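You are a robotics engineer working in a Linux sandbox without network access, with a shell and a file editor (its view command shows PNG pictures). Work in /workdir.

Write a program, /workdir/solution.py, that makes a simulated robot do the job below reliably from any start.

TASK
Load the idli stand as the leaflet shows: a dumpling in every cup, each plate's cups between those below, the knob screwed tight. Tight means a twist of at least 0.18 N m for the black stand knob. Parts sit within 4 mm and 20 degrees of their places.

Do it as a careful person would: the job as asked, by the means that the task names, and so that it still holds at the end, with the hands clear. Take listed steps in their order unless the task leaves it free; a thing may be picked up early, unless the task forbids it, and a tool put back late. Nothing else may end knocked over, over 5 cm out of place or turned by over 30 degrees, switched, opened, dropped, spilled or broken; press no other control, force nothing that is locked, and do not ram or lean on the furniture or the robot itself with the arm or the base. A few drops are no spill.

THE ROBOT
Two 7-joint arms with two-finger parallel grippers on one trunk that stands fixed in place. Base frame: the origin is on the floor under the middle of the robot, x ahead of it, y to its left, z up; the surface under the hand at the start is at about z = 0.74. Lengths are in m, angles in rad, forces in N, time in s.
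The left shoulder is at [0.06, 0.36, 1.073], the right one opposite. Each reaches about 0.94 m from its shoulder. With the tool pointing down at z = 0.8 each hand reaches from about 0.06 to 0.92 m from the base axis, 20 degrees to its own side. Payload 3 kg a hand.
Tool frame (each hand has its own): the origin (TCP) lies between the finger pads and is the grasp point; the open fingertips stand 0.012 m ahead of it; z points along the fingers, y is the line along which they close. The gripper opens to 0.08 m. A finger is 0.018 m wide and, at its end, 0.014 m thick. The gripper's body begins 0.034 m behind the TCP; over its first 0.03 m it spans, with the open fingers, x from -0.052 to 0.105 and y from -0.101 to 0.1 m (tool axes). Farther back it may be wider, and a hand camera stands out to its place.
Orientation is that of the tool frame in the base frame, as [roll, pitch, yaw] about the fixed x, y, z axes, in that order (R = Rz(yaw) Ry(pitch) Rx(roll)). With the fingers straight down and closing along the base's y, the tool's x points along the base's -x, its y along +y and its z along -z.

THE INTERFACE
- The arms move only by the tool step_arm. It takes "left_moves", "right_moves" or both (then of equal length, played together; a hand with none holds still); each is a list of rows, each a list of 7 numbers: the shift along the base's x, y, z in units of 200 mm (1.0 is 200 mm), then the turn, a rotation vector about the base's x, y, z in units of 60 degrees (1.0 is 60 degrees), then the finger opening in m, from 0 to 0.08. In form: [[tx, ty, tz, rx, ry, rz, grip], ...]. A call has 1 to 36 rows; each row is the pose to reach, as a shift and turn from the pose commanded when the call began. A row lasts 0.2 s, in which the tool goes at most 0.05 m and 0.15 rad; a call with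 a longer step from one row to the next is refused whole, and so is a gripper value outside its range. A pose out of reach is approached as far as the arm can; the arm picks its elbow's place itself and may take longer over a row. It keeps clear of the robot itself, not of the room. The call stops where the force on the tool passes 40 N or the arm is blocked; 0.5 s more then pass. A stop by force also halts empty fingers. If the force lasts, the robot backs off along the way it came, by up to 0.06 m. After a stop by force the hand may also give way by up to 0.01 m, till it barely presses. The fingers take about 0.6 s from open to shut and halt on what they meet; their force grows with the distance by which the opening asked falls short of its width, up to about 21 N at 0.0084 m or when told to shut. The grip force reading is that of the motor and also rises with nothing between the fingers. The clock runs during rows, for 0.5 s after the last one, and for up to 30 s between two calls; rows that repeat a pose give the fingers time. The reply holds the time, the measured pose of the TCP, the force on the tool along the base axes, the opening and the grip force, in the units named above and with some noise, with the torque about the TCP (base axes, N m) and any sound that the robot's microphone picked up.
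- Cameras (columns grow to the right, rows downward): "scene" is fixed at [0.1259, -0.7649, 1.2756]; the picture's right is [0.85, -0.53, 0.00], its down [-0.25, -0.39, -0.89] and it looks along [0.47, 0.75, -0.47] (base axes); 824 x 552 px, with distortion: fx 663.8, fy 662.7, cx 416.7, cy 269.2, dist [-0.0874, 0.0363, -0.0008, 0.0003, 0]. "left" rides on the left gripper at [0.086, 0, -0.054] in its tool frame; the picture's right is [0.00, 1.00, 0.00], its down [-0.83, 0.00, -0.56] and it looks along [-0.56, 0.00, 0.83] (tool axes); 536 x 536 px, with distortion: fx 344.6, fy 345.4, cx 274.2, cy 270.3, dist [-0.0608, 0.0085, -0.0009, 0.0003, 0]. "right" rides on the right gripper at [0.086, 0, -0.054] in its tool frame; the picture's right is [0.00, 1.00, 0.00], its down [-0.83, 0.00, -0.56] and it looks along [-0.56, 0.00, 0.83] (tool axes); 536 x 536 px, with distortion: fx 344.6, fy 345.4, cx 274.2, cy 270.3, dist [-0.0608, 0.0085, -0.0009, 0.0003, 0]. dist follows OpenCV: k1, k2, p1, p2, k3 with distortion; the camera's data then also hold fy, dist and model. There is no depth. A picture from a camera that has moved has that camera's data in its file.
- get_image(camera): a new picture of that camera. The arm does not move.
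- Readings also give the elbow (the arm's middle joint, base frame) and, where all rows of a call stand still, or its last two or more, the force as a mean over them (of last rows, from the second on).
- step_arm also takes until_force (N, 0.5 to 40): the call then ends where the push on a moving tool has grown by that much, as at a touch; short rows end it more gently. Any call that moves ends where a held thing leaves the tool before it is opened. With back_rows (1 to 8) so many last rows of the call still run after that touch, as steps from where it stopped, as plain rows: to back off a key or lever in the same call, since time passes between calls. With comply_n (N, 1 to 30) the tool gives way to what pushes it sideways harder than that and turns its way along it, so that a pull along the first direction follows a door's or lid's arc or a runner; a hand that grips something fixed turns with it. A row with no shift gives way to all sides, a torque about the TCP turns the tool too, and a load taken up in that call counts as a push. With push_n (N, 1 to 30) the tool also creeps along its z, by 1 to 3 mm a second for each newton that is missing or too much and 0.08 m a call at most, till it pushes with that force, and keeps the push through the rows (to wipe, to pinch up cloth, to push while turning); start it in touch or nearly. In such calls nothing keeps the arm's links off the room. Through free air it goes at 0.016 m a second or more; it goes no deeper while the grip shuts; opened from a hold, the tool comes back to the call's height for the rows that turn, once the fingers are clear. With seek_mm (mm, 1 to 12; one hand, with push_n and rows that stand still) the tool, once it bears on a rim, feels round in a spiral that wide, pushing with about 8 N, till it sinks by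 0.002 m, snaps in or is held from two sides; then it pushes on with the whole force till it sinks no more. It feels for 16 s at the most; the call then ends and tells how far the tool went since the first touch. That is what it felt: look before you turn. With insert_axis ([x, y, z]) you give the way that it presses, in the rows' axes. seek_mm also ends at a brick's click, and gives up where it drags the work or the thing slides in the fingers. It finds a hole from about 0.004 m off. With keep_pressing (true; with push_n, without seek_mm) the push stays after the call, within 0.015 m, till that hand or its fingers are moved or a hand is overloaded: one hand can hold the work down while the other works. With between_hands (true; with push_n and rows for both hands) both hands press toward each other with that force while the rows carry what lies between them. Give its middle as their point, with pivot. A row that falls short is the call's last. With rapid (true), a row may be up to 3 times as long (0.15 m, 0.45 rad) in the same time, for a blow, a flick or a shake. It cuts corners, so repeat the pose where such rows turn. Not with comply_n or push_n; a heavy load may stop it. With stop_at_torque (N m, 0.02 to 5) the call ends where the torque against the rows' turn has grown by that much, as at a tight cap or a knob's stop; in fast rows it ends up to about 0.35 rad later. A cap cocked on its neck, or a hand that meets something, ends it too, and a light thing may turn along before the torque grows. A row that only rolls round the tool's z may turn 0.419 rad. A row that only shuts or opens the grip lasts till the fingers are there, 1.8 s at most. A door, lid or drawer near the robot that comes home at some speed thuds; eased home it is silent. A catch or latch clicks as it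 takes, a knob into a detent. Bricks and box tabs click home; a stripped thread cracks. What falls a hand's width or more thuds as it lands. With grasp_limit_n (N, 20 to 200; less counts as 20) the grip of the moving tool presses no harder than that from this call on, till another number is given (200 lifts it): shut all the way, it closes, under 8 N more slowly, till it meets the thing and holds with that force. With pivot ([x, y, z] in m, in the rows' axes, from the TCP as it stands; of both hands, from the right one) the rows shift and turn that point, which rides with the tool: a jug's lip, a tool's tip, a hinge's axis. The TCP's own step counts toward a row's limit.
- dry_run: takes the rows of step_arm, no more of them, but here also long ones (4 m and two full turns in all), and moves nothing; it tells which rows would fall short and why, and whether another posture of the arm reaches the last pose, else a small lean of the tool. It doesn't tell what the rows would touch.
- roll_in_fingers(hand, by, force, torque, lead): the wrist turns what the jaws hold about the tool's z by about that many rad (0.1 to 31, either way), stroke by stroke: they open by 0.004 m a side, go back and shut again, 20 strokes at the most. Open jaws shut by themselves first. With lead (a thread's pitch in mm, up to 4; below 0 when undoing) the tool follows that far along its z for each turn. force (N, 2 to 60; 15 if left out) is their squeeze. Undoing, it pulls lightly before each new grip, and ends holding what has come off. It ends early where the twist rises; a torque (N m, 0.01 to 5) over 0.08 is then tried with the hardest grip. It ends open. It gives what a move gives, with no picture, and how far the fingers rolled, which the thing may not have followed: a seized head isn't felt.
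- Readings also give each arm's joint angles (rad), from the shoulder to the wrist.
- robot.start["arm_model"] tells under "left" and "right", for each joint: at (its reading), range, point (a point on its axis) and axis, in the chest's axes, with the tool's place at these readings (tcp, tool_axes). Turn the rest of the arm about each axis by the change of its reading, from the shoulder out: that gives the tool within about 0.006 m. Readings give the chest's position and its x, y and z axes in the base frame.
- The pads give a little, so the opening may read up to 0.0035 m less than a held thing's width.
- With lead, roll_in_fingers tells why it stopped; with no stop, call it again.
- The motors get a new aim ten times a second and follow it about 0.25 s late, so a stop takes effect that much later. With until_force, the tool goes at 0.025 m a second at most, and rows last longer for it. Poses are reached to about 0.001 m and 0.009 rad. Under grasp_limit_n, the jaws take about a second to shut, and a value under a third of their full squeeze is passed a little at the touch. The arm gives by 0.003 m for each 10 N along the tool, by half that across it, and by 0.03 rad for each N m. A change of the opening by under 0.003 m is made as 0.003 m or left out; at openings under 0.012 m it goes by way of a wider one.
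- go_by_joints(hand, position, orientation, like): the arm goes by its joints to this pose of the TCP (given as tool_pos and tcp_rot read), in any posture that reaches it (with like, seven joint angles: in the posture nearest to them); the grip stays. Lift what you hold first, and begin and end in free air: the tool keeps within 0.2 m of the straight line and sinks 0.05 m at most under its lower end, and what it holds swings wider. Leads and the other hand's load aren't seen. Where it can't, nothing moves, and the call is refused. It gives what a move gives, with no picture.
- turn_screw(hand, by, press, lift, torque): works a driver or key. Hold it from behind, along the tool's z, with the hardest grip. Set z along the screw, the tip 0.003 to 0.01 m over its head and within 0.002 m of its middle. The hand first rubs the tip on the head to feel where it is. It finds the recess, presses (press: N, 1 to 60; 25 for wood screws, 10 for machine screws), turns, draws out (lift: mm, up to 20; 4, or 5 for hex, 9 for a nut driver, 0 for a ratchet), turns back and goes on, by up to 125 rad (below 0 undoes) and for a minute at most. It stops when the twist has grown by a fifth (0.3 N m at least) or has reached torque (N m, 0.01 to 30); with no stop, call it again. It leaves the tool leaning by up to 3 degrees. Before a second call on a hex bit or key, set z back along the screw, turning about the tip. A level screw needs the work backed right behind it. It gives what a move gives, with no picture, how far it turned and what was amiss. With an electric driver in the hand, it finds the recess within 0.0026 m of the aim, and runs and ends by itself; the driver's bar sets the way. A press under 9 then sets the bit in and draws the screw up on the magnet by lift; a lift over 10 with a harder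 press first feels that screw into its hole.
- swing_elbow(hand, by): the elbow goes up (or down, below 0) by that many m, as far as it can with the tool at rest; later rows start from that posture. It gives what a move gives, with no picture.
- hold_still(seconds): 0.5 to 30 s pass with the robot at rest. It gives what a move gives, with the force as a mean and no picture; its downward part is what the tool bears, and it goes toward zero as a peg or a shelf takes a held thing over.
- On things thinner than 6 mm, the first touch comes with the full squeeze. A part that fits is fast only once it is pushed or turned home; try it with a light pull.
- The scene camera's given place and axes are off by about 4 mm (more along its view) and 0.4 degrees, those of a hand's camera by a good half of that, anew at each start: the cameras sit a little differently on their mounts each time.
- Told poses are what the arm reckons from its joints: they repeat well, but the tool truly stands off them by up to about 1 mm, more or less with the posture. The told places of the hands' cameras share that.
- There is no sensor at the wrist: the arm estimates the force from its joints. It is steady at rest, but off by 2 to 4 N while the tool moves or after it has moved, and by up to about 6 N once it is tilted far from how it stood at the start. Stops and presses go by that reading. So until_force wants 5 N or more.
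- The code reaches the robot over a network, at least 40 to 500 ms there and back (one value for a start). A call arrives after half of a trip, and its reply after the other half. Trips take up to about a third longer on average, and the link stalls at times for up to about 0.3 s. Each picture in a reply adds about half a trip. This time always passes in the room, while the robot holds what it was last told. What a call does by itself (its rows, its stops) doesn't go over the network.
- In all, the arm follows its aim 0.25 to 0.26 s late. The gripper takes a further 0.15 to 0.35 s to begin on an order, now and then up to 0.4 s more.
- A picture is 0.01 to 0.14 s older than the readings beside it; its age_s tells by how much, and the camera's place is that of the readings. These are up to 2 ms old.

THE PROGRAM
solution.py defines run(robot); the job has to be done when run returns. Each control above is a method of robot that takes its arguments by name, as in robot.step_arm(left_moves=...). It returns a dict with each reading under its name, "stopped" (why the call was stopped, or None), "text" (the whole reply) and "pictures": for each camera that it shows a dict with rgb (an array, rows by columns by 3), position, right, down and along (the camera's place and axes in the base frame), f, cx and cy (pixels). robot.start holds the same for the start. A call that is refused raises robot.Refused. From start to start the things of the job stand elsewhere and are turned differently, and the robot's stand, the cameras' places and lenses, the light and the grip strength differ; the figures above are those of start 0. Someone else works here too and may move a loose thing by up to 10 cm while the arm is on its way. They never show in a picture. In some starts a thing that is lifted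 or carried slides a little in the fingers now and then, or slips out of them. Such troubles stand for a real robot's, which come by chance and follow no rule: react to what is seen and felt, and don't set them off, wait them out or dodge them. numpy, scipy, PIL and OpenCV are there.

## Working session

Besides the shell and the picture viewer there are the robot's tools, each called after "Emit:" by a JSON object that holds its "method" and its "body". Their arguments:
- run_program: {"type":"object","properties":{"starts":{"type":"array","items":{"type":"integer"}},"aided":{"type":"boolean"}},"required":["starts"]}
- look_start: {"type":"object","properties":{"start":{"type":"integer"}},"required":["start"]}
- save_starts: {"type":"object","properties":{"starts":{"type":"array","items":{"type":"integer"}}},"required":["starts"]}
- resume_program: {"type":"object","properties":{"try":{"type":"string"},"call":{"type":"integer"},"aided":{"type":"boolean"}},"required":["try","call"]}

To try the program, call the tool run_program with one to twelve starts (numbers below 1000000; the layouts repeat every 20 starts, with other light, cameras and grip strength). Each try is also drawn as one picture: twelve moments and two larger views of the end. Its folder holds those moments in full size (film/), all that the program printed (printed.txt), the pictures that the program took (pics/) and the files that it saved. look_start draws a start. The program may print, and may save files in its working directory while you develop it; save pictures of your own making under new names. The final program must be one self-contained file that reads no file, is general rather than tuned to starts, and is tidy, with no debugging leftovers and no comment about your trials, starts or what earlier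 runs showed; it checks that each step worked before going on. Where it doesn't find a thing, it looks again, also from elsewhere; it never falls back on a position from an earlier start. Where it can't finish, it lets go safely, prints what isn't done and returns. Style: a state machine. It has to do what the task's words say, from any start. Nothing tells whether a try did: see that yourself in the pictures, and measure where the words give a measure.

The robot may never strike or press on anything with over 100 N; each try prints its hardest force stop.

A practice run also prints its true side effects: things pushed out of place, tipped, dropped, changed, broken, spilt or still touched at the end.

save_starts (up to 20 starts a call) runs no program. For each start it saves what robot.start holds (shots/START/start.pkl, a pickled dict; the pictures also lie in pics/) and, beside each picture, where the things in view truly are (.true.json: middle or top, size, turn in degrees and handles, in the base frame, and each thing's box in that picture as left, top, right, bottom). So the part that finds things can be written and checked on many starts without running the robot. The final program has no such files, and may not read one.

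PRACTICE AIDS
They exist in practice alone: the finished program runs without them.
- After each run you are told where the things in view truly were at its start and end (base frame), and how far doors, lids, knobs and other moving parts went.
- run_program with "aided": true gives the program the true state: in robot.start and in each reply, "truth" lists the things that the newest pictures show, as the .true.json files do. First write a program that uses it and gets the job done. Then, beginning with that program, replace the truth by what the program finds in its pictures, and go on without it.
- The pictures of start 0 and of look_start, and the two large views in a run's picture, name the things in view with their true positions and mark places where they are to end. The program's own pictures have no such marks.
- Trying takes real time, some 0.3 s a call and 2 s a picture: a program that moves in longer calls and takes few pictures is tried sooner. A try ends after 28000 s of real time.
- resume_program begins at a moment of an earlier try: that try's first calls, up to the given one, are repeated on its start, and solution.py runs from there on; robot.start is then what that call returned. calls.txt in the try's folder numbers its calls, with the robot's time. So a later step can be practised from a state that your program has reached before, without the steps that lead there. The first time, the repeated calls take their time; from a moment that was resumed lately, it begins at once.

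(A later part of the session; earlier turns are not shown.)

```bash
cd /workdir && grep -v '  ! ' runs/017_start3/log.txt | cut -c1-330; grep "ASK *=" runs/017_start3/solution.py runs/016_start3/solution.py; grep -v '  ! ' runs/018_start3/log.txt | tail -4 | cut -c1-400; cat runs/017_start3/printed.txt | head
```

```text
 115 A 34.3/1.4!>34.3/0.2 34.6/1.5>34.6/0.9! 34.9/0.6>34.9/1.1 27.7/9.0!>34.9/0.0 34.9/0.0>34.9/0.1 34.9/0.1>34.9/0.1 34.9/0.0>34.9/0.1 34.9/0.1>34.9/0.0 34.9/0.0>34.9/0.0 34.9/0.0>34.9/0.1 34.9/0.0>34.9/0.1 34.9/0.0>34.9/0.1 34.9/0.1>34.9/0.1 34.9/0.1>34.9/0.0
 180 B 34.6/6.8>32.3/3.6! 35.0/1.3>35.0/1.5 34.3/8.8>34.4/0.0! 34.4/0.8>34.4/0.0 34.7/0.4>34.7/0.3 33.0/6.6>34.0/0.2 34.4/1.4>34.4/0.0! 34.6/1.1>34.4/0.0 34.7/0.8>34.7/0.6 27.7/9.6>34.3/0.4 34.4/0.5>34.4/0.5 34.6/0.6>34.6/0.0 34.7/0.6>34.7/0.1 32.8/1.4>32.8/1.2
 231 C 34.3/0.6!>34.4/0.3 28.6/0.4>34.9/0.1 32.9/2.0>32.8/1.4 32.8/1.2>32.8/1.1 32.8/1.6>32.8/1.4 32.8/1.5>32.8/1.8 32.8/1.6>32.8/1.2 32.9/1.6>32.8/1.4 32.8/1.8>32.8/1.3 32.8/1.2>32.8/1.4 32.8/1.9>32.8/1.3 32.8/1.8>32.8/1.3 32.8/2.1>32.8/1.3 32.8/1.7>35.7/0.1
 282 E 32.3/3.8!>34.9/1.0 32.3/3.5!>28.7/12.1 33.0/1.1>32.9/1.8 33.2/2.0>33.2/1.7 34.4/0.5!>34.4/1.3 34.6/0.7>34.6/0.7! 34.9/0.9>34.9/0.6 33.0/1.8>32.9/2.0 33.0/1.3>33.0/1.3 34.4/1.1!>34.3/0.4 34.4/0.7!>34.4/0.6 34.7/1.1>34.7/1.1 32.8/1.8>32.8/1.6 32.9/1.6>32.8/1.3
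 316 F 35.0/1.7>34.7/0.6 34.7/0.2>34.7/0.5 30.2/0.6>34.4/1.0 34.9/1.5>34.7/0.9 34.2/0.5>34.3/0.8
 367 D 34.9/1.2>34.7/0.9 33.5/7.9>32.1/3.0! 34.9/1.5>34.9/1.3 28.3/12.4!>34.9/0.6 32.9/2.3>35.7/0.1 32.8/2.0>35.6/0.0 35.0/1.1>35.0/1.1 32.9/2.3>32.8/1.8 32.9/3.1>35.7/0.0 32.9/2.8>35.6/0.1 34.9/1.6>34.9/1.2 33.0/2.2>35.6/0.1 35.0/1.2>35.0/1.3 32.9/1.9>35.7/0.0
cpu 1
runs/017_start3/solution.py:ASK=0.0345
runs/016_start3/solution.py:ASK=0.033
 212 two 0.002 2 33.5:50.0>33.0(1.9)33.0 34:50.0>33.0(1.9)33.0 34.4:50.0>34.9(1.9)34.9 35:49.8>35.8(2.4)35.8 35.5:49.8>36.0(1.9)36.0
 233 small 39.5:40.0(1.1) 39:40.0(1.0) 38.5:40.0(1.1) 38:37.0(1.6) 37.5:37.0(1.1) 37:37.0(1.1) 36.5:37.0(1.1) 36:37.0(1.1) 35.5:37.0(1.1) 35:34.0(1.6) 34.5:34.0(1.1) 34:34.0(1.1) 34.5:34.0(1.1) 35:34.0(1.1) 35.5:34.0(1.1) 36:37.0(1.1) 36.5:37.0(1.1) 37:37.0(1.1) 37.5:37.0(1.0)
 242 ramp 50.0(1.1)>36.0(4.1) 50.0(1.5)>34.0(4.6) 50.0(1.3)>33.0(4.5) 50.0(1.4)>34.4(4.7)
cpu 0
```

```bash
cd /workdir && f() { grep -v "changed by as much" runs/028_start$1/log.txt | awk -v a=$2 -v b=$3 '$1>=a && $1<=b' | cut -c1-175; echo; }; echo 7; f 7 45 85; f 7 335 350;  f 7 500 530; echo 8; f 8 350 385; echo 9; f 9 135 175; grep "poke\|load\| rod " runs/028_start9/log.txt | cut -c1-120; echo 6; f 6 140 182; f 6 590 620; f 6 700 720; echo 4; f 4 530 556; f 4 615 655
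```

```text
7
  45 survey {'plate': 4, 'spacer': 3, 'dumpling': 12, 'knob': 1} [0.492 0.0689 0.739] 0.7067
  50 approach plate left [0.431 0.433 0.742 -0.0224] [15 38] 16.28 [2.93 1.86 3.1 0.525]
  53 TROUBLE grip: the fingers met something on the way down to the plate
  72 survey {'plate': 4, 'spacer': 3, 'dumpling': 12, 'knob': 1} [0.491 0.0653 0.74] 0.7067
  77 approach plate right [0.598 -0.286 0.742 0.892] [50 38] 118.9 [-1.52 2.48 2.98 -0.642]
  81 grip plate 0.0182 0 36.4 [596 -283 774]
  84 load plate [-0.0315 -0.0508 -1.08] [-0.091 1.26 0.459] [0.477]
  84 rod [0 0] [0.649 -1.26] 0.7011 [0.758] [0.714]

 335 inspect spacer dz -1.005 yaw -0.6226 at [494 64.6] [0.899] [0.777 0.918 0.773] off [1.84 0.658 2.2] collar 0.6368 knob 0.1466 1111
 337 approach plate left [0.604 0.431 0.742 0.5] [30 38] 60.71 [3.56 -1.94 2.21 1.74]
 341 grip plate 0.0182 0 36.6 [608 429 773]
 344 load plate [0.271 0.406 -1.26] [-0.0302 0.972 -0.356] [0.486]
 344 rod [0 0] [0.422 -0.737] 0.4072 [0.45] [0.412]
 344 TROUBLE sight: the rod is not seen
 347 load plate [-0.238 0 0.615] [-0.0355 0.916 -0.357] [0.487]
 347 rod [0 0] [0.343 -0.788] 0.4015 [0.388] [0.458]
 347 TROUBLE sight: the rod is not seen
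 350 load plate [0 0 0] [-0.0381 0.919 -0.362] [0.48]
 350 rod [0 0] [0.333 -0.813] 0.419 [0.415] [0.488]
 350 TROUBLE sight: the rod is not seen

 502 approach plate left [0.606 0.429 0.742 0.507] [-90 38] 59.98 [0.921 -1.72 3.21 -0.689]
 506 grip plate 0.0171 0 36.9 [607 426 774]
 509 load plate [1.3 0.533 -0.65] [-3.41 0.223 0.0537] [0.532]
 509 rod [0 0] [-0.817 -1.24] 0.3904 [0.438] [0.355]
 509 TROUBLE sight: the rod is not seen
 512 load plate [-0.0709 -0.337 0.0945] [-0.427 0.102 -0.0245] [0.537]
 512 rod [0 0] [-0.89 -1.63] 0.3768 [0.363] [0.522]
 517 poke [0.562 1.13 -6.62] [-1.4, 1.6, -3.7]
 523 inspect plate dz -0.5258 yaw 178.8 at [496 64.6] [0.689] [0.126 0.18 0.0636] off [0 0 0] collar 0.04462 knob 0.4226 0000
 525 approach dumpling left [0.478 0.306 0.743 0] [-5 12] -5 [3.66 -1.04 0 0]
 528 grip dumpling 0.0342 0.0349 1.4 [482 304 766]

8
 356 inspect dumpling dz -1.266 yaw 59.68 at [551 -6.07] [0.854] [0.841 0.902 0.281] off [0.279 0.985 0] collar -0.05014 knob 0.3388 1100
 358 approach dumpling right [0.544 -0.141 0.745 0] [-45 24] -45 [2.43 2.39 0 0]
 358 TROUBLE approach: no dumpling is seen where it can be gripped
 376 survey {'plate': 0, 'spacer': 0, 'dumpling': 1, 'knob': 1} [0.55 0 0.738] 0.6959
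 378 inspect None dz -0.4854 yaw 59.81 at [552 -4.61] [0.845] [0.838 0.901 0.199] off [0.689 1.28 0] collar 0.3203 knob 0.3356 1100
 381 approach dumpling left [0.546 -0.139 0.742 0] [-140 24] -140 [0.868 0.952 0 0]
 384 grip dumpling 0.0341 0.0349 1.6 [548 -138 765]

9
 136 inspect spacer dz -0.9138 yaw -0.2447 at [592 66.1] [0.862] [0.791 0.882 0.672] off [0.317 0.158 2.78] collar 0.8087 knob 0.03885 1111
 139 approach plate left [0.46 0.432 0.742 -0.0131] [10 38] 70.51 [0 0 0 0]
 139 TROUBLE approach: the plate is not where it was
 157 survey {'plate': 3, 'spacer': 2, 'dumpling': 9, 'knob': 1} [0.592 0.066 0.74] 0.747
 159 inspect None dz -0.7002 yaw 0.2058 at [593 66.5] [0.811] [0.783 0.797 0.898] off [0.29 0.646 2.61] collar 0.6871 knob 0.1875 1111
 162 approach plate right [0.647 -0.287 0.743 0.789] [115 38] 130 [-2.4 1.4 2.1 -2.43]
 166 grip plate 0.0173 0 25.3 [644 -286 774]
 169 load plate [-0.336 -0.331 -0.604] [0.907 0.0518 -0.583] [0.821]
 169 rod [0 0] [0.828 -0.852] 0.5496 [0.392] [0.906]
 174 poke [-0.191 0.77 -1.27] [0.3, 0.0, -1.0]

  57 load plate [0.224 -0.54 -1.06] [0.0326 -0.228 -0.346] [0.787]
  57 rod [0 0] [-0.971 -0.613] 0.7496 [0.697] [0.933]
  61 poke [0.299 -0.111 -9.11] [1.0, -0.5, 2.2]
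 126 load spacer [0.183 0.478 -0.784] [0 0 0] [0.852]
 126 rod [0.625 0.664] [0.124 0.34] 0.4985 [0.509] [0.508]
 130 poke [-0.453 -0.0592 -10.5] [-0.7, -2.5, 1.1]
 169 load plate [-0.336 -0.331 -0.604] [0.907 0.0518 -0.583] [0.821]
 169 rod [0 0] [0.828 -0.852] 0.5496 [0.392] [0.906]
 174 poke [-0.191 0.77 -1.27] [0.3, 0.0, -1.0]
 179 poke [-0.122 -0.154 0.425] [-1.1, -0.1, 0.2]
 184 poke [-0.591 -0.0619 -1.47] [1.0, -1.3, -0.4]
 188 poke [0.0227 0.219 -9.48] [0.8, 0.6, -1.3]
 252 load spacer [-0.493 -0.25 -0.353] [0 0 0] [0.924]
 252 rod [-0.155 0.637] [-0.41 -0.127] 0.6233 [0.433] [0.973]
 256 poke [-0.426 -0.217 -10] [1.5, -1.6, -0.4]
 271 load plate [0.421 0.501 -1.05] [0.367 -0.116 0.0987] [0.784]
 271 rod [0 0] [-0.956 0.635] 0.6003 [0.501] [0.983]
 275 poke [0.321 0.114 -9.07] [3.0, -0.4, -2.4]
 338 load spacer [0.26 0.194 -0.791] [0 0 0] [0.953]
 338 rod [0.25 0.315] [-0.212 0.161] 0.4889 [0.299] [0.934]
 342 poke [-0.0499 -0.52 -9.21] [-1.1, -1.3, 2.0]
 357 load plate [0.93 -0.334 0.061] [-0.211 0.0505 0.06] [0.576]
 357 rod [0 0] [-0.854 -0.935] 0.4842 [0.539] [0.458]
 361 poke [-0.136 0.407 -9.55] [0.6, 0.0, 1.8]
 422 rod [-0.488 -0.43] [0.731 0.138] 0.4676 [0.571] [0.0768]
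 427 poke [0.0806 0.196 -4.2] [0.0, 0.3, 1.1]
6
 140 held -0.2358 0.0348 0.1 [2.09 -4.13]
 140 TROUBLE fill_cup: the dumpling is not in the fingers
 142 held -0.369 0.0348 0.1 [-4.14 4.08]
 160 survey {'plate': 4, 'spacer': 3, 'dumpling': 10, 'knob': 1} [0.482 -0.384 0.739] 0.7535
 160 TROUBLE inspect: the stand is not as expected
 177 survey {'plate': 4, 'spacer': 3, 'dumpling': 10, 'knob': 1} [0.55 -0.0539 0.74] 0.7535
 179 inspect None dz -1.032 yaw 4.384 at [552 -52.2] [0.752] [0.783 0.731 0.0131] off [1 1.24 0] collar 0.07244 knob 0.2464 1100
 182 approach dumpling right [0.686 -0.191 0.744 0] [35 0] 35 [-0.918 -0.0532 0 0]

 591 inspect None dz -0.2155 yaw 4.129 at [551 -49.8] [0.655] [0.747 0.125 0.104] off [2.27 0 0] collar 0.1449 knob 0.2279 1000
 594 approach dumpling left [0.505 0.204 0.743 0] [-20 12] -20 [-0.657 -1.66 0 0]
 597   ! grip step_arm stopped in row 2 (left hand): the held thing left the tool; the commanded pose is now the measured one []
 597 grip dumpling 0.033 0.0351 2.6 [505 201 767]
 599 TROUBLE fill_cup: the left arm stopped: the pose was not reached
 601 held -0.8714 0.0359 0 [1.37 1.6]
 619 survey {'plate': 2, 'spacer': 1, 'dumpling': 5, 'knob': 1} [0.55 -0.0518 0.74] 0.7535

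 700 inspect spacer dz -0.6501 yaw 4.46 at [550 -50.2] [0.893] [0.812 0.885 0.794] off [1.62 1.56 0.517] collar 0.7814 knob 0.1623 1111
 703 approach plate right [0.651 -0.389 0.742 0.75] [85 38] 106.5 [0.221 3.02 3.36 3.77]
 707 grip plate 0.0184 0 24.9 [651 -386 775]
 709 TROUBLE sight: the right arm stopped: the pose was not reached

4
 533 inspect dumpling dz -0.7037 yaw 59.43 at [485 162] [0.825] [0.747 0.736 0.839] off [0.895 1.55 0.49] collar -0.02084 knob 0.1317 1110
 536 approach spacer left [0.382 0.256 0.74 0] [90 38] 70 None
 536 TROUBLE approach: the spacer is not where it was
 554 survey {'plate': 2, 'spacer': 2, 'dumpling': 6, 'knob': 1} [0.486 0.159 0.74] 0.6437
 556 inspect None dz -0.5793 yaw 59.38 at [486 162] [0.762] [0.762 0.904 0.823] off [1.02 1.8 0.956] collar 0.2211 knob 0.2185 1110

 615   ! grip step_arm stopped in row 2 (left hand): the held thing left the tool; the commanded pose is now the measured one []
 615 grip dumpling 0.0278 0.035 12.9 [497 399 767]
 615 TROUBLE grip: the fingers did not close on the dumpling
 634 survey {'plate': 1, 'spacer': 1, 'dumpling': 5, 'knob': 1} [0.486 0.161 0.74] 0.6437
 635 TROUBLE inspect: the right arm stopped: the pose was not reached
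 652 survey {'plate': 1, 'spacer': 1, 'dumpling': 5, 'knob': 1} [0.484 0.162 0.74] 0.6437
 654 inspect None dz -1.113 yaw 0.4931 at [485 161] [0.667] [0.768 0.458 0.224] off [1.9 0 0] collar 0.0007926 knob 0.1579 1000
```

```bash
cd /workdir && ls && wc -l src/* && cat src/head.txt src/c_arm.py
```

```text
build.py
pics
runs
shots
solution.py
src
start0
tmp
  209 src/a_vision.py
  170 src/b_things.py
  209 src/c_arm.py
  142 src/d_scene.py
   66 src/dev.py
  534 src/e_job.py
    1 src/head.txt
 1331 total
"""Loads the idli stand: four plates with three dumplings each, spacers between them, the knob on top."""
from b_things import *

# A hand pose is (x, y, z, yaw, lean): the fingers point down, lean raises the
# camera's side, and the wrist then stands off toward yaw.
CAMERA, CAMERA_SIGHT = np.array([0.086, 0.0, -0.054]), np.array([-0.562, 0.0, 0.827])
CAMERA_DOWN = deg(34)
TRAVEL = ROD_TOP + 0.055
TWIST_STEP = 0.06
GIVE = 0.0003


def attitude(yaw, lean):
    return Rotation.from_euler("yz", [lean, yaw]).as_matrix() @ np.diag([-1.0, 1.0, -1.0])


def hand_pose(point, yaw, lean, local=np.zeros(3)):
    """The pose that brings a point of the tool frame to a point of the room."""
    return np.r_[np.asarray(point)[:3] - attitude(yaw, lean) @ local, yaw, lean]


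def at_height(pose, z):
    return np.r_[pose[:2], z, pose[3:]]


def hand_boxes(opening):
    """The hand as boxes (low corner, high corner) in the tool frame."""
    inner = opening / 2
    boxes = [((-0.023, -0.102, -0.046), (0.023, 0.102, -0.034)), ((-0.032, -0.102, -0.107), (0.032, 0.102, -0.046)),
             ((-0.055, -0.03, -0.085), (-0.03, 0.03, -0.042)), ((0.03, -0.006, -0.1), (0.075, 0.006, -0.062)),
             ((0.07, -0.02, -0.087), (0.112, 0.02, -0.046))]
    boxes += [((-x, -y, -0.25), (x, y, -0.107)) for x, y in ((0.046, 0.018), (0.018, 0.046), (0.036, 0.036))]
    for half, thick, back, front in ((0.009, 0.015, -0.012, 0.012), (0.011, 0.028, -0.034, -0.012)):
        boxes += [((-half, inner, back), (half, inner + thick, front)),
                  ((-half, -inner - thick, back), (half, -inner, front))]
    return np.array(boxes)


class Trouble(Exception):
    """A step did not go as planned."""


class Arm:
    def __init__(self, robot, side):
        self.robot, self.side = robot, side
        self.sign = 1 if side == "left" else -1
        self.shoulder = np.add(robot.start["chest position"], robot.start["arm_model"][side]["point"][0])
        self.mount = np.zeros(6)
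        self.table = 0.74
        self.opening = 0.08
        self.read(robot.start)
        self.aim = self.pos, self.axes

    def read(self, reply):
        self.reply = reply
        self.pos = np.array(reply[self.side + "_tool_pos"], float)
        self.axes = Rotation.from_euler("xyz", reply[self.side + "_tcp_rot"]).as_matrix()
        self.gap = reply[self.side + "_finger_gap"]
        self.squeeze = reply[self.side + "_gripper_force"]
        self.lift = reply[self.side + "_contact_force"][2]

    @property
    def pose(self):
        """The pose last commanded, with the yaw inside the wrist's range."""
        pos, axes = self.aim
        middle = -self.sign * deg(65)
        yaw = middle + wrap(np.arctan2(-axes[0, 1], axes[1, 1]) - middle)
        return np.r_[pos, yaw, np.arctan2(axes[2, 0], -axes[2, 2])]

    def point(self, local):
        return self.pos + self.axes @ local

    def play(self, poses, openings=None, **guard):
        pos, axes = self.aim
        rows = [[*(pose[:3] - pos) / 0.2, *Rotation.from_matrix(attitude(*pose[3:]) @ axes.T).as_rotvec() / deg(60),
                 opening] for pose, opening in zip(poses, openings or [self.opening] * len(poses))]
        self.read(self.robot.step_arm(**{self.side + "_moves": np.array(rows).tolist()}, **guard))
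        self.aim = poses[-1][:3], attitude(*poses[-1][3:])
        stopped = self.reply["stopped"]
        if not stopped and np.linalg.norm(self.pos - self.aim[0]) > 0.01:
            stopped = "the pose was not reached"
        if stopped:
            self.aim = self.pos, self.axes
        return stopped

    def try_move(self, *poses, step=0.045, **guard):
        """Goes through the poses in straight legs; tells why it stopped, if it did."""
        path, here = [], self.pose
        for pose in poses:
            leg = pose - here
            count = int(max(np.linalg.norm(leg[:3]) / step, np.linalg.norm(leg[3:]) / 0.125)) + 1
            path += [here] * bool(path) + list(np.linspace(here, pose, count + 1)[1:])
            here = pose
        for first in range(0, len(path), 24):
            stopped = self.play(path[first:first + 24], **guard)
            if stopped:
                return stopped
        return None

    def move(self, *poses, **options):
        stopped = self.try_move(*poses, **options)
        if stopped:
            raise Trouble(f"the {self.side} arm stopped: {stopped}")

    def feel_down(self, pose):
        """Lowers the hand gently; tells whether it got there without meeting anything."""
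        for _ in range(2):
            stopped = self.try_move(pose, step=0.006, until_force=7)
            if not stopped or self.pos[2] < pose[2] + 0.002:
                return True
            if self.lift > 3:
                break
        return False

    def rise(self):
        if self.pose[2] < self.table + TRAVEL - 0.001:
            self.move(at_height(self.pose, self.table + TRAVEL))

    def travel(self, pose):
        """Up to the height that clears the rod, across, and down to the pose."""
        height = self.table + TRAVEL
        self.rise()
        self.move(*[at_height(pose, height)] * bool(pose[2] < height - 0.001), pose)

    def set_fingers(self, opening, rows=1):
        self.opening = opening
        self.play([self.pose] * rows)

    def close_softly(self, opening):
        """Closes on a soft thing.

        Jaws that are held off the asked opening squeeze hard, so the order is
        eased by a millimetre while they are on their way: too little for them
        to follow. The hand stirs, as rows at rest would wait for the jaws.
        """
        first = self.gap - round(self.gap - opening, 3)
        self.opening = first + 0.0011
        self.play([self.pose + np.r_[0.0005 * UP, 0, 0], self.pose] * 3, [first] * 2 + [self.opening] * 4)

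    def run_down(self, height):
        """Spins a nut down its thread until it bears, taking hold no lower than height. The fingers end open."""
        left = 50.0
        for _ in range(6):
            if self.pos[2] < height and self.opening:
                self.move(at_height(self.pose, height))
            self.read(self.robot.roll_in_fingers(hand=self.side, by=min(left, 30), force=15, torque=0.08, lead=1.0))
            self.aim, self.opening = (self.pos, self.axes), self.gap
            left -= abs(self.reply["fingers rolled"])
            if self.reply["stopped"] or left < 1:
                break

    def twist(self, **guard):
        """Turns the hand a step clockwise; gives the moment that it then feels against the turn."""
        poses = self.pose - np.outer([0.5, 1, 1, 1], (0, 0, 0, TWIST_STEP, 0))
        stopped = self.play(poses, **guard)
        if stopped:
            raise Trouble(f"the {self.side} arm stopped: {stopped}")
        return self.reply[self.side + "_moment"][2]

    def steer(self, local, point):
        """The pose that takes a point of the tool to the given point, going by where it is now."""
        return self.pose + np.r_[point - self.point(local), 0, 0]

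    def look(self):
        picture = self.robot.get_image(camera=self.side)["pictures"][self.side]
        return View(picture, self.pos, self.axes, self.gap, self.mount)

    def posture(self, pose):
        """With the elbow up: the wrist's place, the arm's stretch, and the wrist's twist, bend and roll."""
        axes = attitude(*pose[3:])
        tool, flange = axes[:, 2], pose[:3] - 0.207 * axes[:, 2]
        bearing = np.arctan2(*(flange - self.shoulder)[1::-1])
        outward = straight = unit(heading(bearing) - (heading(bearing) @ tool) * tool)
        for _ in range(4):
            wrist = flange - 0.088 * outward
            stretch, way = np.linalg.norm(wrist - self.shoulder), unit(wrist - self.shoulder)
            dip = np.arccos(np.clip((stretch ** 2 + 0.393 ** 2 - 0.327 ** 2) / (0.786 * stretch), -1, 1)) + deg(12)
            forearm = np.cos(dip) * way - np.sin(dip) * unit(UP - way[2] * way)
            if pose[4] > deg(1):
                outward = unit(forearm - (forearm @ tool) * tool)
        roll = np.arctan2(-outward @ axes[:, 1], -outward @ axes[:, 0])
        roll = pose[3] - bearing + wrap(roll - pose[3] + bearing)
        twist = np.arccos(np.clip(outward @ straight, -1, 1))
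        return wrist, stretch, twist, np.arccos(forearm @ tool), self.sign * roll

    def strain(self, *poses):
        """How awkward the poses are for the arm; infinite if one is out of its range."""
        worst = 0.0
        for pose in poses:
            _, stretch, twist, bend, roll = self.posture(pose)
            if not (0.22 < stretch < 0.705 and twist < 1.4 and -3.4 < roll < 1.85):
                return np.inf
            worst = max(worst, max(stretch - 0.64, 0) / 0.04 + max(0.4 - bend, 0) / 0.3 + max(twist - 0.8, 0) / 0.3
                        + max(abs(roll + 0.78) - 2.0, 0) / 0.4 + 0.1 * abs(roll))
        return worst

    def yaws(self):
        return self.sign * deg(np.arange(-230, 101, 5))

    def peer(self, point, distance, lean, yaws=None):
        """The easiest pose from which the camera looks at a point."""
        poses = [hand_pose(point, yaw, lean, CAMERA + distance * CAMERA_SIGHT)
                 for yaw in (self.yaws() if yaws is None else yaws)]
        now = self.pose[3]
        return min(poses, key=lambda pose: self.strain(pose) + 0.2 * abs(pose[3] - now))

    def park(self):
        self.rise()
        self.opening = 0.08
        self.move(np.array([*(self.shoulder[:2] + (0.33, self.sign * 0.12)), self.table + 0.36, 0.0, 0.0]))
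```

```bash
cd /workdir && cat src/e_job.py | head -420
```

```text
from d_scene import *

HOVER = 0.045
ROD_VIEW = 0.115
DUMPLING_GRIP = 0.034
TWIST_STEPS, TWIST_PUSH = 30, 0.66
MOST_STEPS, MOST_TROUBLES = 220, 14


def crowding(clearance):
    return np.inf if clearance < 0.001 else max(0.014 - clearance, 0) / 0.003


def is_tight(twists):
    """The moments are noisy, so a short run of them has to lie well over 0.18 N m, a long one a little."""
    return any(len(twists) >= count and np.mean(twists[-count:]) > least for count, least in ((8, 0.25), (16, 0.21)))


class Load:
    """A part that an arm is to take, or holds."""

    def __init__(self, kind, arm, source, grasp, end_yaw):
        self.kind, self.arm, self.source, self.grasp, self.end_yaw = kind, arm, source, grasp, end_yaw
        self.local = None
        self.tries = 0

    def pose(self):
        """Where the held part is now."""
        return upright(*self.arm.point(self.local), self.source[3] + self.arm.pose[3] - self.grasp[3])


class Job:
    """The state machine: each state is a method that returns the next one."""

    def __init__(self, robot):
        self.robot = robot
        self.arms = [Arm(robot, "left"), Arm(robot, "right")]
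        self.scene = Scene()
        self.uncalibrated = list(self.arms)
        self.load = None
        self.placed = None
        self.failed_grasps = []
        self.knob_tight = False

    def run(self):
        state, steps, troubles = self.start, 0, 0
        while state:
            steps += 1
            if steps > MOST_STEPS or troubles > MOST_TROUBLES:
                state = self.finish
            try:
                state = state()
            except (Trouble, self.robot.Refused) as trouble:
                print(f"{state.__name__}: {trouble}")
                troubles += 1
                state = None if state == self.finish else self.recover

    # Looking

    def use(self, arm):
        """Gives the table to this arm."""
        if arm is not self.arm:
            self.arm.park()
            self.arm = arm
        if self.scene.stand is not None:
            self.scene.stand[2] = arm.table

    def look_from(self, pose):
        self.arm.travel(pose)
        return self.arm.look()

    def overviews(self):
        """Pictures from above that cover this arm's side of the table."""
        arm = self.arm
        for x, y in ((0.48, 0.42), (0.63, 0.42), (0.63, 0.12), (0.48, 0.12)):
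            yield self.look_from(arm.peer((x, arm.sign * y, arm.table), 0.4, deg(24), arm.sign * deg([0, 15, 30])))

    def sight_stand(self, view, wide=True):
        """Finds the stand, by its top plate once it has one. Gives that plate's or the stand's pose."""
        scene, table = self.scene, self.arm.table
        if scene.plates:
            guesses = [scene.top_plate(), *(view.search(RIM, scene.top_plate()[2], 0.45, 3) if wide else ())]
            fits = (fit_plate(view, guess) for guess in guesses)
            pose = next((fit for fit in fits if is_plate(view, fit) and abs(fit[2] - guesses[0][2]) < 0.007), None)
        else:
            fits = [settle([view], BASE, guess, 0.004) for guess in view.search(FOOT, table, 0.45, 8)]
            fits = [fit for fit in fits if scene.in_bounds(fit) and view.match(BASE, fit)[0] > 0.55]
            pose = max(fits, key=lambda fit: view.match(BASE, fit)[0], default=None)
        if pose is not None:
            scene.stand = upright(*pose[:2], table)
            if scene.plates:
                scene.top_yaw += wrap(pose[3] - scene.top_yaw, CUP_TURN)
        return pose

    def stand_views(self):
        """Slanted pictures of the stand from its three sides, so that the rod falls between two cups."""
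        scene, arm = self.scene, self.arm
        yaws = [yaw for yaw in arm.yaws() if abs(wrap(yaw - scene.top_yaw, CUP_TURN)) > deg(48)]
        for _ in range(3):
            point = np.r_[scene.stand[:2], scene.seat(max(scene.plates - 1, 0)) + PLATE_FACE]
            pose = arm.peer(point, 0.29, deg(8), yaws)
            if np.isfinite(arm.strain(pose)):
                yield self.look_from(pose)
            yaws = [yaw for yaw in yaws if abs(wrap(yaw - pose[3])) > deg(40)]

    def sight_rod(self, view, far):
        """Fits the rod's tip near where the stand is thought to be; tells how well it shows."""
        poses = lattice(self.scene.stand, x=(far, 0.0004), y=(far, 0.0004))
        scores = (view.match(TIP, poses) + view.match(ROD, poses)) / 2 - (apart(poses, self.scene.stand) / 0.007) ** 2
        return refine([view], ROD, poses[scores.argmax()], [0, 1]), scores.max()

    def sight_load(self, view):
        """Measures how a plate or spacer has slid and turned in the fingers."""
        load, arm, outline = self.load, self.arm, self.load.kind.outline
        guess, spans, free = load.pose(), dict(x=(0.002, 0.001), y=(0.002, 0.001), z=(0.008, 0.001)), [0, 1, 2]
        if load.kind is PLATES:
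            spans["yaw"], free = (deg(16), deg(1)), [0, 1, 2, 3, 4, 5]
        pose = refine([view], outline, best_of([view], outline, lattice(guess - upright(0, 0, 0.004), **spans)), free)
        self.log("load", load.kind.name, (pose - guess)[:3] @ attitude(arm.pose[3], 0) * 1e3, np.degrees(pose - guess)[3:], view.match(outline, pose))
        if view.match(outline, pose)[0] > 0.42:
            load.local = (pose[:3] - arm.pos) @ arm.axes
            load.source[3] += pose[3] - guess[3]
            load.end_yaw -= pose[3] - guess[3]

    def shows_dumpling(self, view):
        """Whether a dumpling is seen between the fingers."""
        pose = settle([view], DUMPLING, self.load.pose(), 0.004)
        self.log("held", dumpling_likeness(view, pose), self.arm.gap, self.arm.squeeze, (pose - self.load.pose())[:2] * 1e3)
        return dumpling_likeness(view, pose) > 0.2

    # Planning

    def wanted(self):
        """The kind of part that the leaflet calls for next, if any."""
        scene = self.scene
        if scene.plates == scene.caps:
            return PLATES if scene.plates < PLATE_COUNT else None
        if not all(scene.filled):
            return DUMPLINGS
        return SPACERS if scene.plates < PLATE_COUNT else KNOBS

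    def rod_route(self, yaw, lean):
        """The poses from which to see the rod and to go down it."""
        stand = self.scene.stand
        over = hand_pose(stand[:3] + TRAVEL * UP, yaw, lean)
        view = over + np.r_[(ROD_VIEW if lean > deg(20) else 0.04) * heading(yaw), 0, 0]
        return view, over, at_height(over, self.scene.seat(self.scene.caps) + 0.04)

    def cup_plan(self, arm):
        """The cost, cup and hand pose of the easiest way to fill a cup."""
        scene, options = self.scene, []
        balls = scene.obstacles()
        balls = balls[balls[:, 2] > scene.top_plate()[2] + 0.008]
        for index in (index for index in range(3) if not scene.filled[index]):
            for lean in deg([12, 0, 22]):
                for yaw in arm.yaws():
                    pose = hand_pose(scene.cup(index)[:3] + 0.0265 * UP, yaw, lean)
                    strain = arm.strain(pose, at_height(pose, arm.table + TRAVEL))
                    if np.isfinite(strain):
                        options.append((strain + crowding(scene.clearance(arm, pose, 0.048, balls)), index, pose))
        return min(options, key=lambda option: option[0], default=(np.inf, None, None))

    def grasp_plan(self, kind, arm, source):
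        """The cost and the plan of the easiest way for an arm to bring a part to the rod."""
        scene, balls, options = self.scene, self.scene.obstacles(skip=source), []
        for rank, lean in enumerate(kind.leans):
            at_rod = {}
            if kind is not DUMPLINGS:
                at_rod = {yaw: arm.strain(*self.rod_route(yaw, lean)) for yaw in arm.yaws()}
            for yaw in arm.yaws():
                grasp = hand_pose(source[:3] + kind.grip_height * UP, yaw, lean)
                cost = arm.strain(grasp, at_height(grasp, arm.table + TRAVEL))
                if not np.isfinite(cost):
                    continue
                cost += crowding(scene.clearance(arm, grasp, kind.opening, balls))
                cost += 3 * sum(apart(grasp, failed) < 0.02 and abs(wrap(yaw - failed[3], np.pi)) < deg(40)
                                for failed in self.failed_grasps)
                if kind is PLATES:
                    turn = wrap(scene.next_yaw() - source[3], CUP_TURN)
                    ends = [yaw + turn + n * CUP_TURN for n in (-1, 0, 1)]
                    ends = {end: arm.strain(*self.rod_route(end, lean)) for end in ends}
                else:
                    ends = at_rod or {yaw: 0.0}
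                end = min(ends, key=lambda end: ends[end] + 0.15 * abs(end - yaw))
                cost += ends[end] + 0.15 * abs(end - yaw) + (0.3 if kind is DUMPLINGS else 5.0) * rank
                options.append((cost, Load(kind, arm, source, grasp, end)))
        return min(options, key=lambda option: option[0], default=(np.inf, None))

    def choose(self, kind):
        """The part to take next: spacers that the growing stack would hem in come first."""
        scene = self.scene

        def side(pose):
            return self.arms[0 if pose[1] > scene.stand[1] else 1]

        def order(pose):
            hemmed_in = kind is not PLATES and apart(pose, scene.stand) < 0.13
            strayed = kind is DUMPLINGS and pose[2] < self.arm.table + TRAY / 2
            return not hemmed_in, strayed, not hemmed_in and side(pose) is not self.arm, apart(pose, scene.stand)

        options = []
        for pose in sorted(scene.loose[kind], key=order):
            between = abs(pose[1] - scene.stand[1]) < 0.15
            plans = [self.grasp_plan(kind, arm, pose) for arm in (self.arms if between else [side(pose)])]
            options.append(min(plans, key=lambda plan: plan[0] + 0.5 * (plan[1] is None or plan[1].arm is not self.arm)))
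            if options[-1][0] < (np.inf if not order(pose)[0] else 3.0):
                return options[-1][1]
        cost, load = min(options, key=lambda option: option[0], default=(np.inf, None))
        if not np.isfinite(cost):
            raise Trouble(f"no {kind.name} is seen where it can be gripped")
        return load

    # States

    def start(self):
        self.arms[1].park()
        return self.calibrate

    def calibrate(self):
        """Finds how an arm's camera sits, and the table's height, from views of a plate."""
        self.use(self.uncalibrated[0])
        arm = self.arm
        plates = next(filter(None, (find_plates(view, arm.table + TRAY) for view in self.overviews())), None)
        if not plates:
            raise Trouble("no plate is seen")
        plate = min(plates, key=lambda pose: apart(pose, arm.shoulder))
        views, poses = [], []
        for distance, yaw, lean in ((0.28, 0, 34), (0.19, 50, 34), (0.19, -90, 34), (0.19, -20, 34), (0.2, -20, 5)):
            arm.move(arm.peer(plate[:3] + PLATE_FACE * UP, distance, deg(lean), [arm.sign * deg(yaw)]))
            views.append(arm.look())
            plate = min(find_plates(views[-1], plate[2]), key=lambda pose: apart(pose, plate), default=None)
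            if plate is None:
                raise Trouble("the plate is no longer in sight")
            poses.append(plate)
        mount, plate, misfit = calibrate(views, poses)
        self.log("calib", arm.side, mount * 1e3, plate[2], misfit)
        if misfit > 1.2:
            raise Trouble("the views of the plate disagree")
        arm.mount, arm.table = mount, plate[2] - TRAY
        self.uncalibrated.pop(0)
        return self.calibrate if self.uncalibrated else self.survey

    def survey(self):
        """Maps the whole table."""
        scene, stand_seen = self.scene, False
        scene.tray_spots = scene.tray_spots[:0]
        for arm in sorted(self.arms, key=lambda arm: arm is not self.arm):
            self.use(arm)
            for view in self.overviews():
                stand_seen = stand_seen or self.sight_stand(view) is not None
                scene.note_trays(view, arm.table)
                scene.note(view, arm.table)
        if not stand_seen:
            raise Trouble("the stand is not seen")
        if scene.back is None:
            scene.set_back()
        self.log("survey", {k.name: len(v) for k, v in scene.loose.items()}, scene.stand[:3], scene.back)
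        return self.inspect

    def inspect(self):
        """Checks on the stand itself what has been done; where it is not as expected, three views decide."""
        scene, readings = self.scene, []
        placed, self.placed = self.placed, None
        for view in self.stand_views():
            if self.sight_stand(view) is None:
                continue
            scene.note(view, self.arm.table)
            if not scene.plates:
                return self.approach
            if placed is PLATES and scene.plates > 1 and abs(scene.stagger_error()) > deg(9):
                return self.turn_plate
            readings.append(scene.read_top(view))
            self.log("inspect", placed and placed.name, *self.dev_top(view))
            if readings[-1] == scene.top_load():
                return self.approach if self.wanted() else self.finish if self.knob_tight else self.tighten
        if readings:
            *scene.filled, capped = (np.mean(readings, 0) + 0.01 * np.array(scene.top_load()) > 0.5).tolist()
            scene.caps = scene.plates - 1 + capped
            return self.survey
        if placed is PLATES:
            scene.plates -= 1
            scene.filled = [scene.plates > 0] * 3
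        raise Trouble("the stand is not as expected")

    def approach(self):
        """Goes over the next part and looks at it again from close by."""
        scene, kind = self.scene, self.wanted()
        load, count = self.choose(kind), len(scene.loose[kind])
        arm = load.arm
        self.use(arm)
        arm.opening = kind.opening
        view = self.look_from(at_height(load.grasp, load.grasp[2] + HOVER))
        scene.note(view, arm.table)
        seen = scene.nearest(kind, load.source, 0.008)
        self.log("approach", kind.name, arm.side, load.source[:4], np.degrees(load.grasp[3:]), np.degrees(load.end_yaw), None if seen is None else (seen - load.source)[:4] * 1e3)
        if seen is None and len(scene.loose[kind]) >= count:
            return self.approach
        if seen is None or not kind.is_there(view, seen):
            scene.forget(kind, load.source)
            raise Trouble(f"the {kind.name} is not where it was")
        if kind is PLATES:
            load.end_yaw -= wrap(seen[3] - load.source[3], CUP_TURN)
        load.source, load.grasp = seen, hand_pose(seen[:3] + kind.grip_height * UP, *load.grasp[3:])
        if scene.clearance(arm, load.grasp, kind.opening, scene.obstacles(skip=seen)) < 0.001:
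            return self.approach
        self.load = load
        return self.grip

    def reach(self, pose, kind):
        """Lowers the open fingers round a part on the rod."""
        arm = self.arm
        arm.opening = kind.opening
        arm.travel(at_height(pose, arm.table + TRAVEL))
        if not arm.feel_down(pose):
            raise Trouble(f"the fingers met something on the way down to the {kind.name}")

    def close_on(self, kind):
        arm = self.arm
        if kind is DUMPLINGS:
            arm.close_softly(DUMPLING_GRIP)
        else:
            arm.set_fingers(0.0)
            arm.set_fingers(0.0, 2)
        self.log("grip", kind.name, arm.gap, arm.opening, arm.squeeze, arm.pos * 1e3)
        if not kind.width - 0.0045 < arm.gap < kind.width + 0.002:
            raise Trouble(f"the fingers did not close on the {kind.name}")

    def grip(self):
        load, arm, kind = self.load, self.arm, self.load.kind
        arm.move(at_height(load.grasp, load.grasp[2] + 0.026))
        if not arm.feel_down(load.grasp):
            raise Trouble(f"the fingers met something on the way down to the {kind.name}")
        self.close_on(kind)
        load.local = (load.source[:3] - arm.pos) @ arm.axes * (1, 0, 1)
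        self.scene.forget(kind, load.source)
        arm.move(at_height(arm.pose, arm.pose[2] + 0.02), at_height(arm.pose, arm.table + TRAVEL), step=0.03)
        return self.fill_cup if kind is DUMPLINGS else self.sight

    def fill_cup(self):
        load, arm, scene = self.load, self.arm, self.scene
        cost, index, pose = self.cup_plan(arm)
        if not np.isfinite(cost):
            raise Trouble("no cup can be reached")
        view = self.look_from(at_height(pose, arm.table + TRAVEL))
        if not self.shows_dumpling(view):
            raise Trouble("the dumpling is not in the fingers")
        view.hide(DUMPLING.placed(load.pose(), view.eye)[0][0])
        before = scene.cup(index)
        if self.sight_stand(view) is None:
            raise Trouble("the top plate is not seen")
        self.log("cup", index, cost, np.degrees(pose[3:]), (scene.cup(index) - before)[:3] * 1e3)
        if apart(scene.cup(index), before) > 0.004:
            return self.fill_cup
        pose[:2] = (scene.cup(index)[:3] - attitude(*pose[3:]) @ load.local)[:2]
        arm.move(at_height(pose, arm.pose[2]), at_height(pose, pose[2] + 0.02))
        if not arm.feel_down(pose) and arm.pos[2] > pose[2] + 0.008:
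            raise Trouble("the hand met something over the cup")
        scene.filled[index] = True
        return self.release

    def sight(self):
        """Looks at the rod past the held part."""
        load, arm, scene = self.load, self.arm, self.scene
        view = self.look_from(self.rod_route(load.end_yaw, load.grasp[4])[0])
        if load.kind is not KNOBS:
            self.sight_load(view)
        before = scene.stand
        if load.kind is PLATES:
            view.hide(load.pose()[:3] + arc(PLATE_RADIUS + 0.002, PLATE_FACE, 48)[:, :3])
            rod, score = self.sight_rod(view, 0.005)
        else:
            if self.sight_stand(view) is None:
                raise Trouble("the top plate is not seen")
            rod, score = self.sight_rod(view, 0.002)
        self.log("rod", (scene.stand - before)[:2] * 1e3, (rod - scene.stand)[:2] * 1e3, score, view.match(TIP, rod), view.match(SHAFT, rod))
        if load.kind is PLATES and max(view.match(TIP, rod), view.match(SHAFT, rod)) < 0.5:
            raise Trouble("the rod is not seen")
        scene.stand = rod
        return self.screw_on if load.kind is KNOBS else self.thread

    def poke(self, mouth, aim):
        """Lowers a bore's mouth onto a point; tells how far it sank below that."""
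        arm = self.arm
        for height in (0.007, 0.003):
            arm.move(arm.steer(mouth, aim + height * UP))
        arm.feel_down(arm.steer(mouth, aim - 0.01 * UP))
        self.log("poke", (arm.point(mouth) - aim) * 1e3, arm.reply[arm.side + "_contact_force"])
        return aim[2] - arm.point(mouth)[2]

    def find_rod(self, mouth, depth):
        """Feels for the rod's tip with a bore, until that sinks by depth or clearly deeper than beside the rod."""
        load, arm = self.load, self.arm
        tip = self.scene.stand[:3] + ROD_TOP * UP
        arm.move(hand_pose(np.r_[tip[:2], arm.point(mouth)[2]], load.end_yaw, load.grasp[4], mouth))
        aims, felt = [tip, *(tip + 0.002 * heading(deg(np.arange(0, 360, 60))))], []
        for _ in range(len(aims)):
            aim = aims.pop(0)
            sunk = self.poke(mouth, aim)
            if sunk > depth or any(sunk > other + 0.003 for other, _ in felt):
                return
            aims = [place for other, place in felt if other > sunk + 0.003][-1:] + aims
            felt.append((sunk, aim))
            arm.move(at_height(arm.pose, arm.pose[2] + 0.006))
        raise Trouble(f"the {load.kind.name} does not go onto the rod")

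    def thread(self):
        """Slips a plate or spacer over the rod and takes it down as far as the hand can go."""
        load, arm, scene = self.load, self.arm, self.scene
        lean = load.grasp[4]
        self.find_rod(load.local + (HUB_FOOT if load.kind is PLATES else 0.0) * attitude(0, lean)[2], 0.006)
        seat = scene.seat(scene.plates) if load.kind is PLATES else scene.cap()[2]
        lowest = scene.stand[2] + ROD_TOP - (0.093 if lean > deg(20) else 0.03)
        pose = at_height(arm.pose, max(arm.pose[2] + seat + 0.0015 - load.pose()[2], lowest))
        ok = arm.feel_down(pose)
        self.log("down", ok, (arm.pos - pose[:3]) * 1e3, arm.reply["stopped"], arm.reply[arm.side + "_contact_force"])
        if load.kind is PLATES:
            scene.due_yaw, scene.top_yaw = scene.next_yaw(), load.pose()[3]
            scene.plates, scene.filled = scene.plates + 1, [False] * 3
        else:
```

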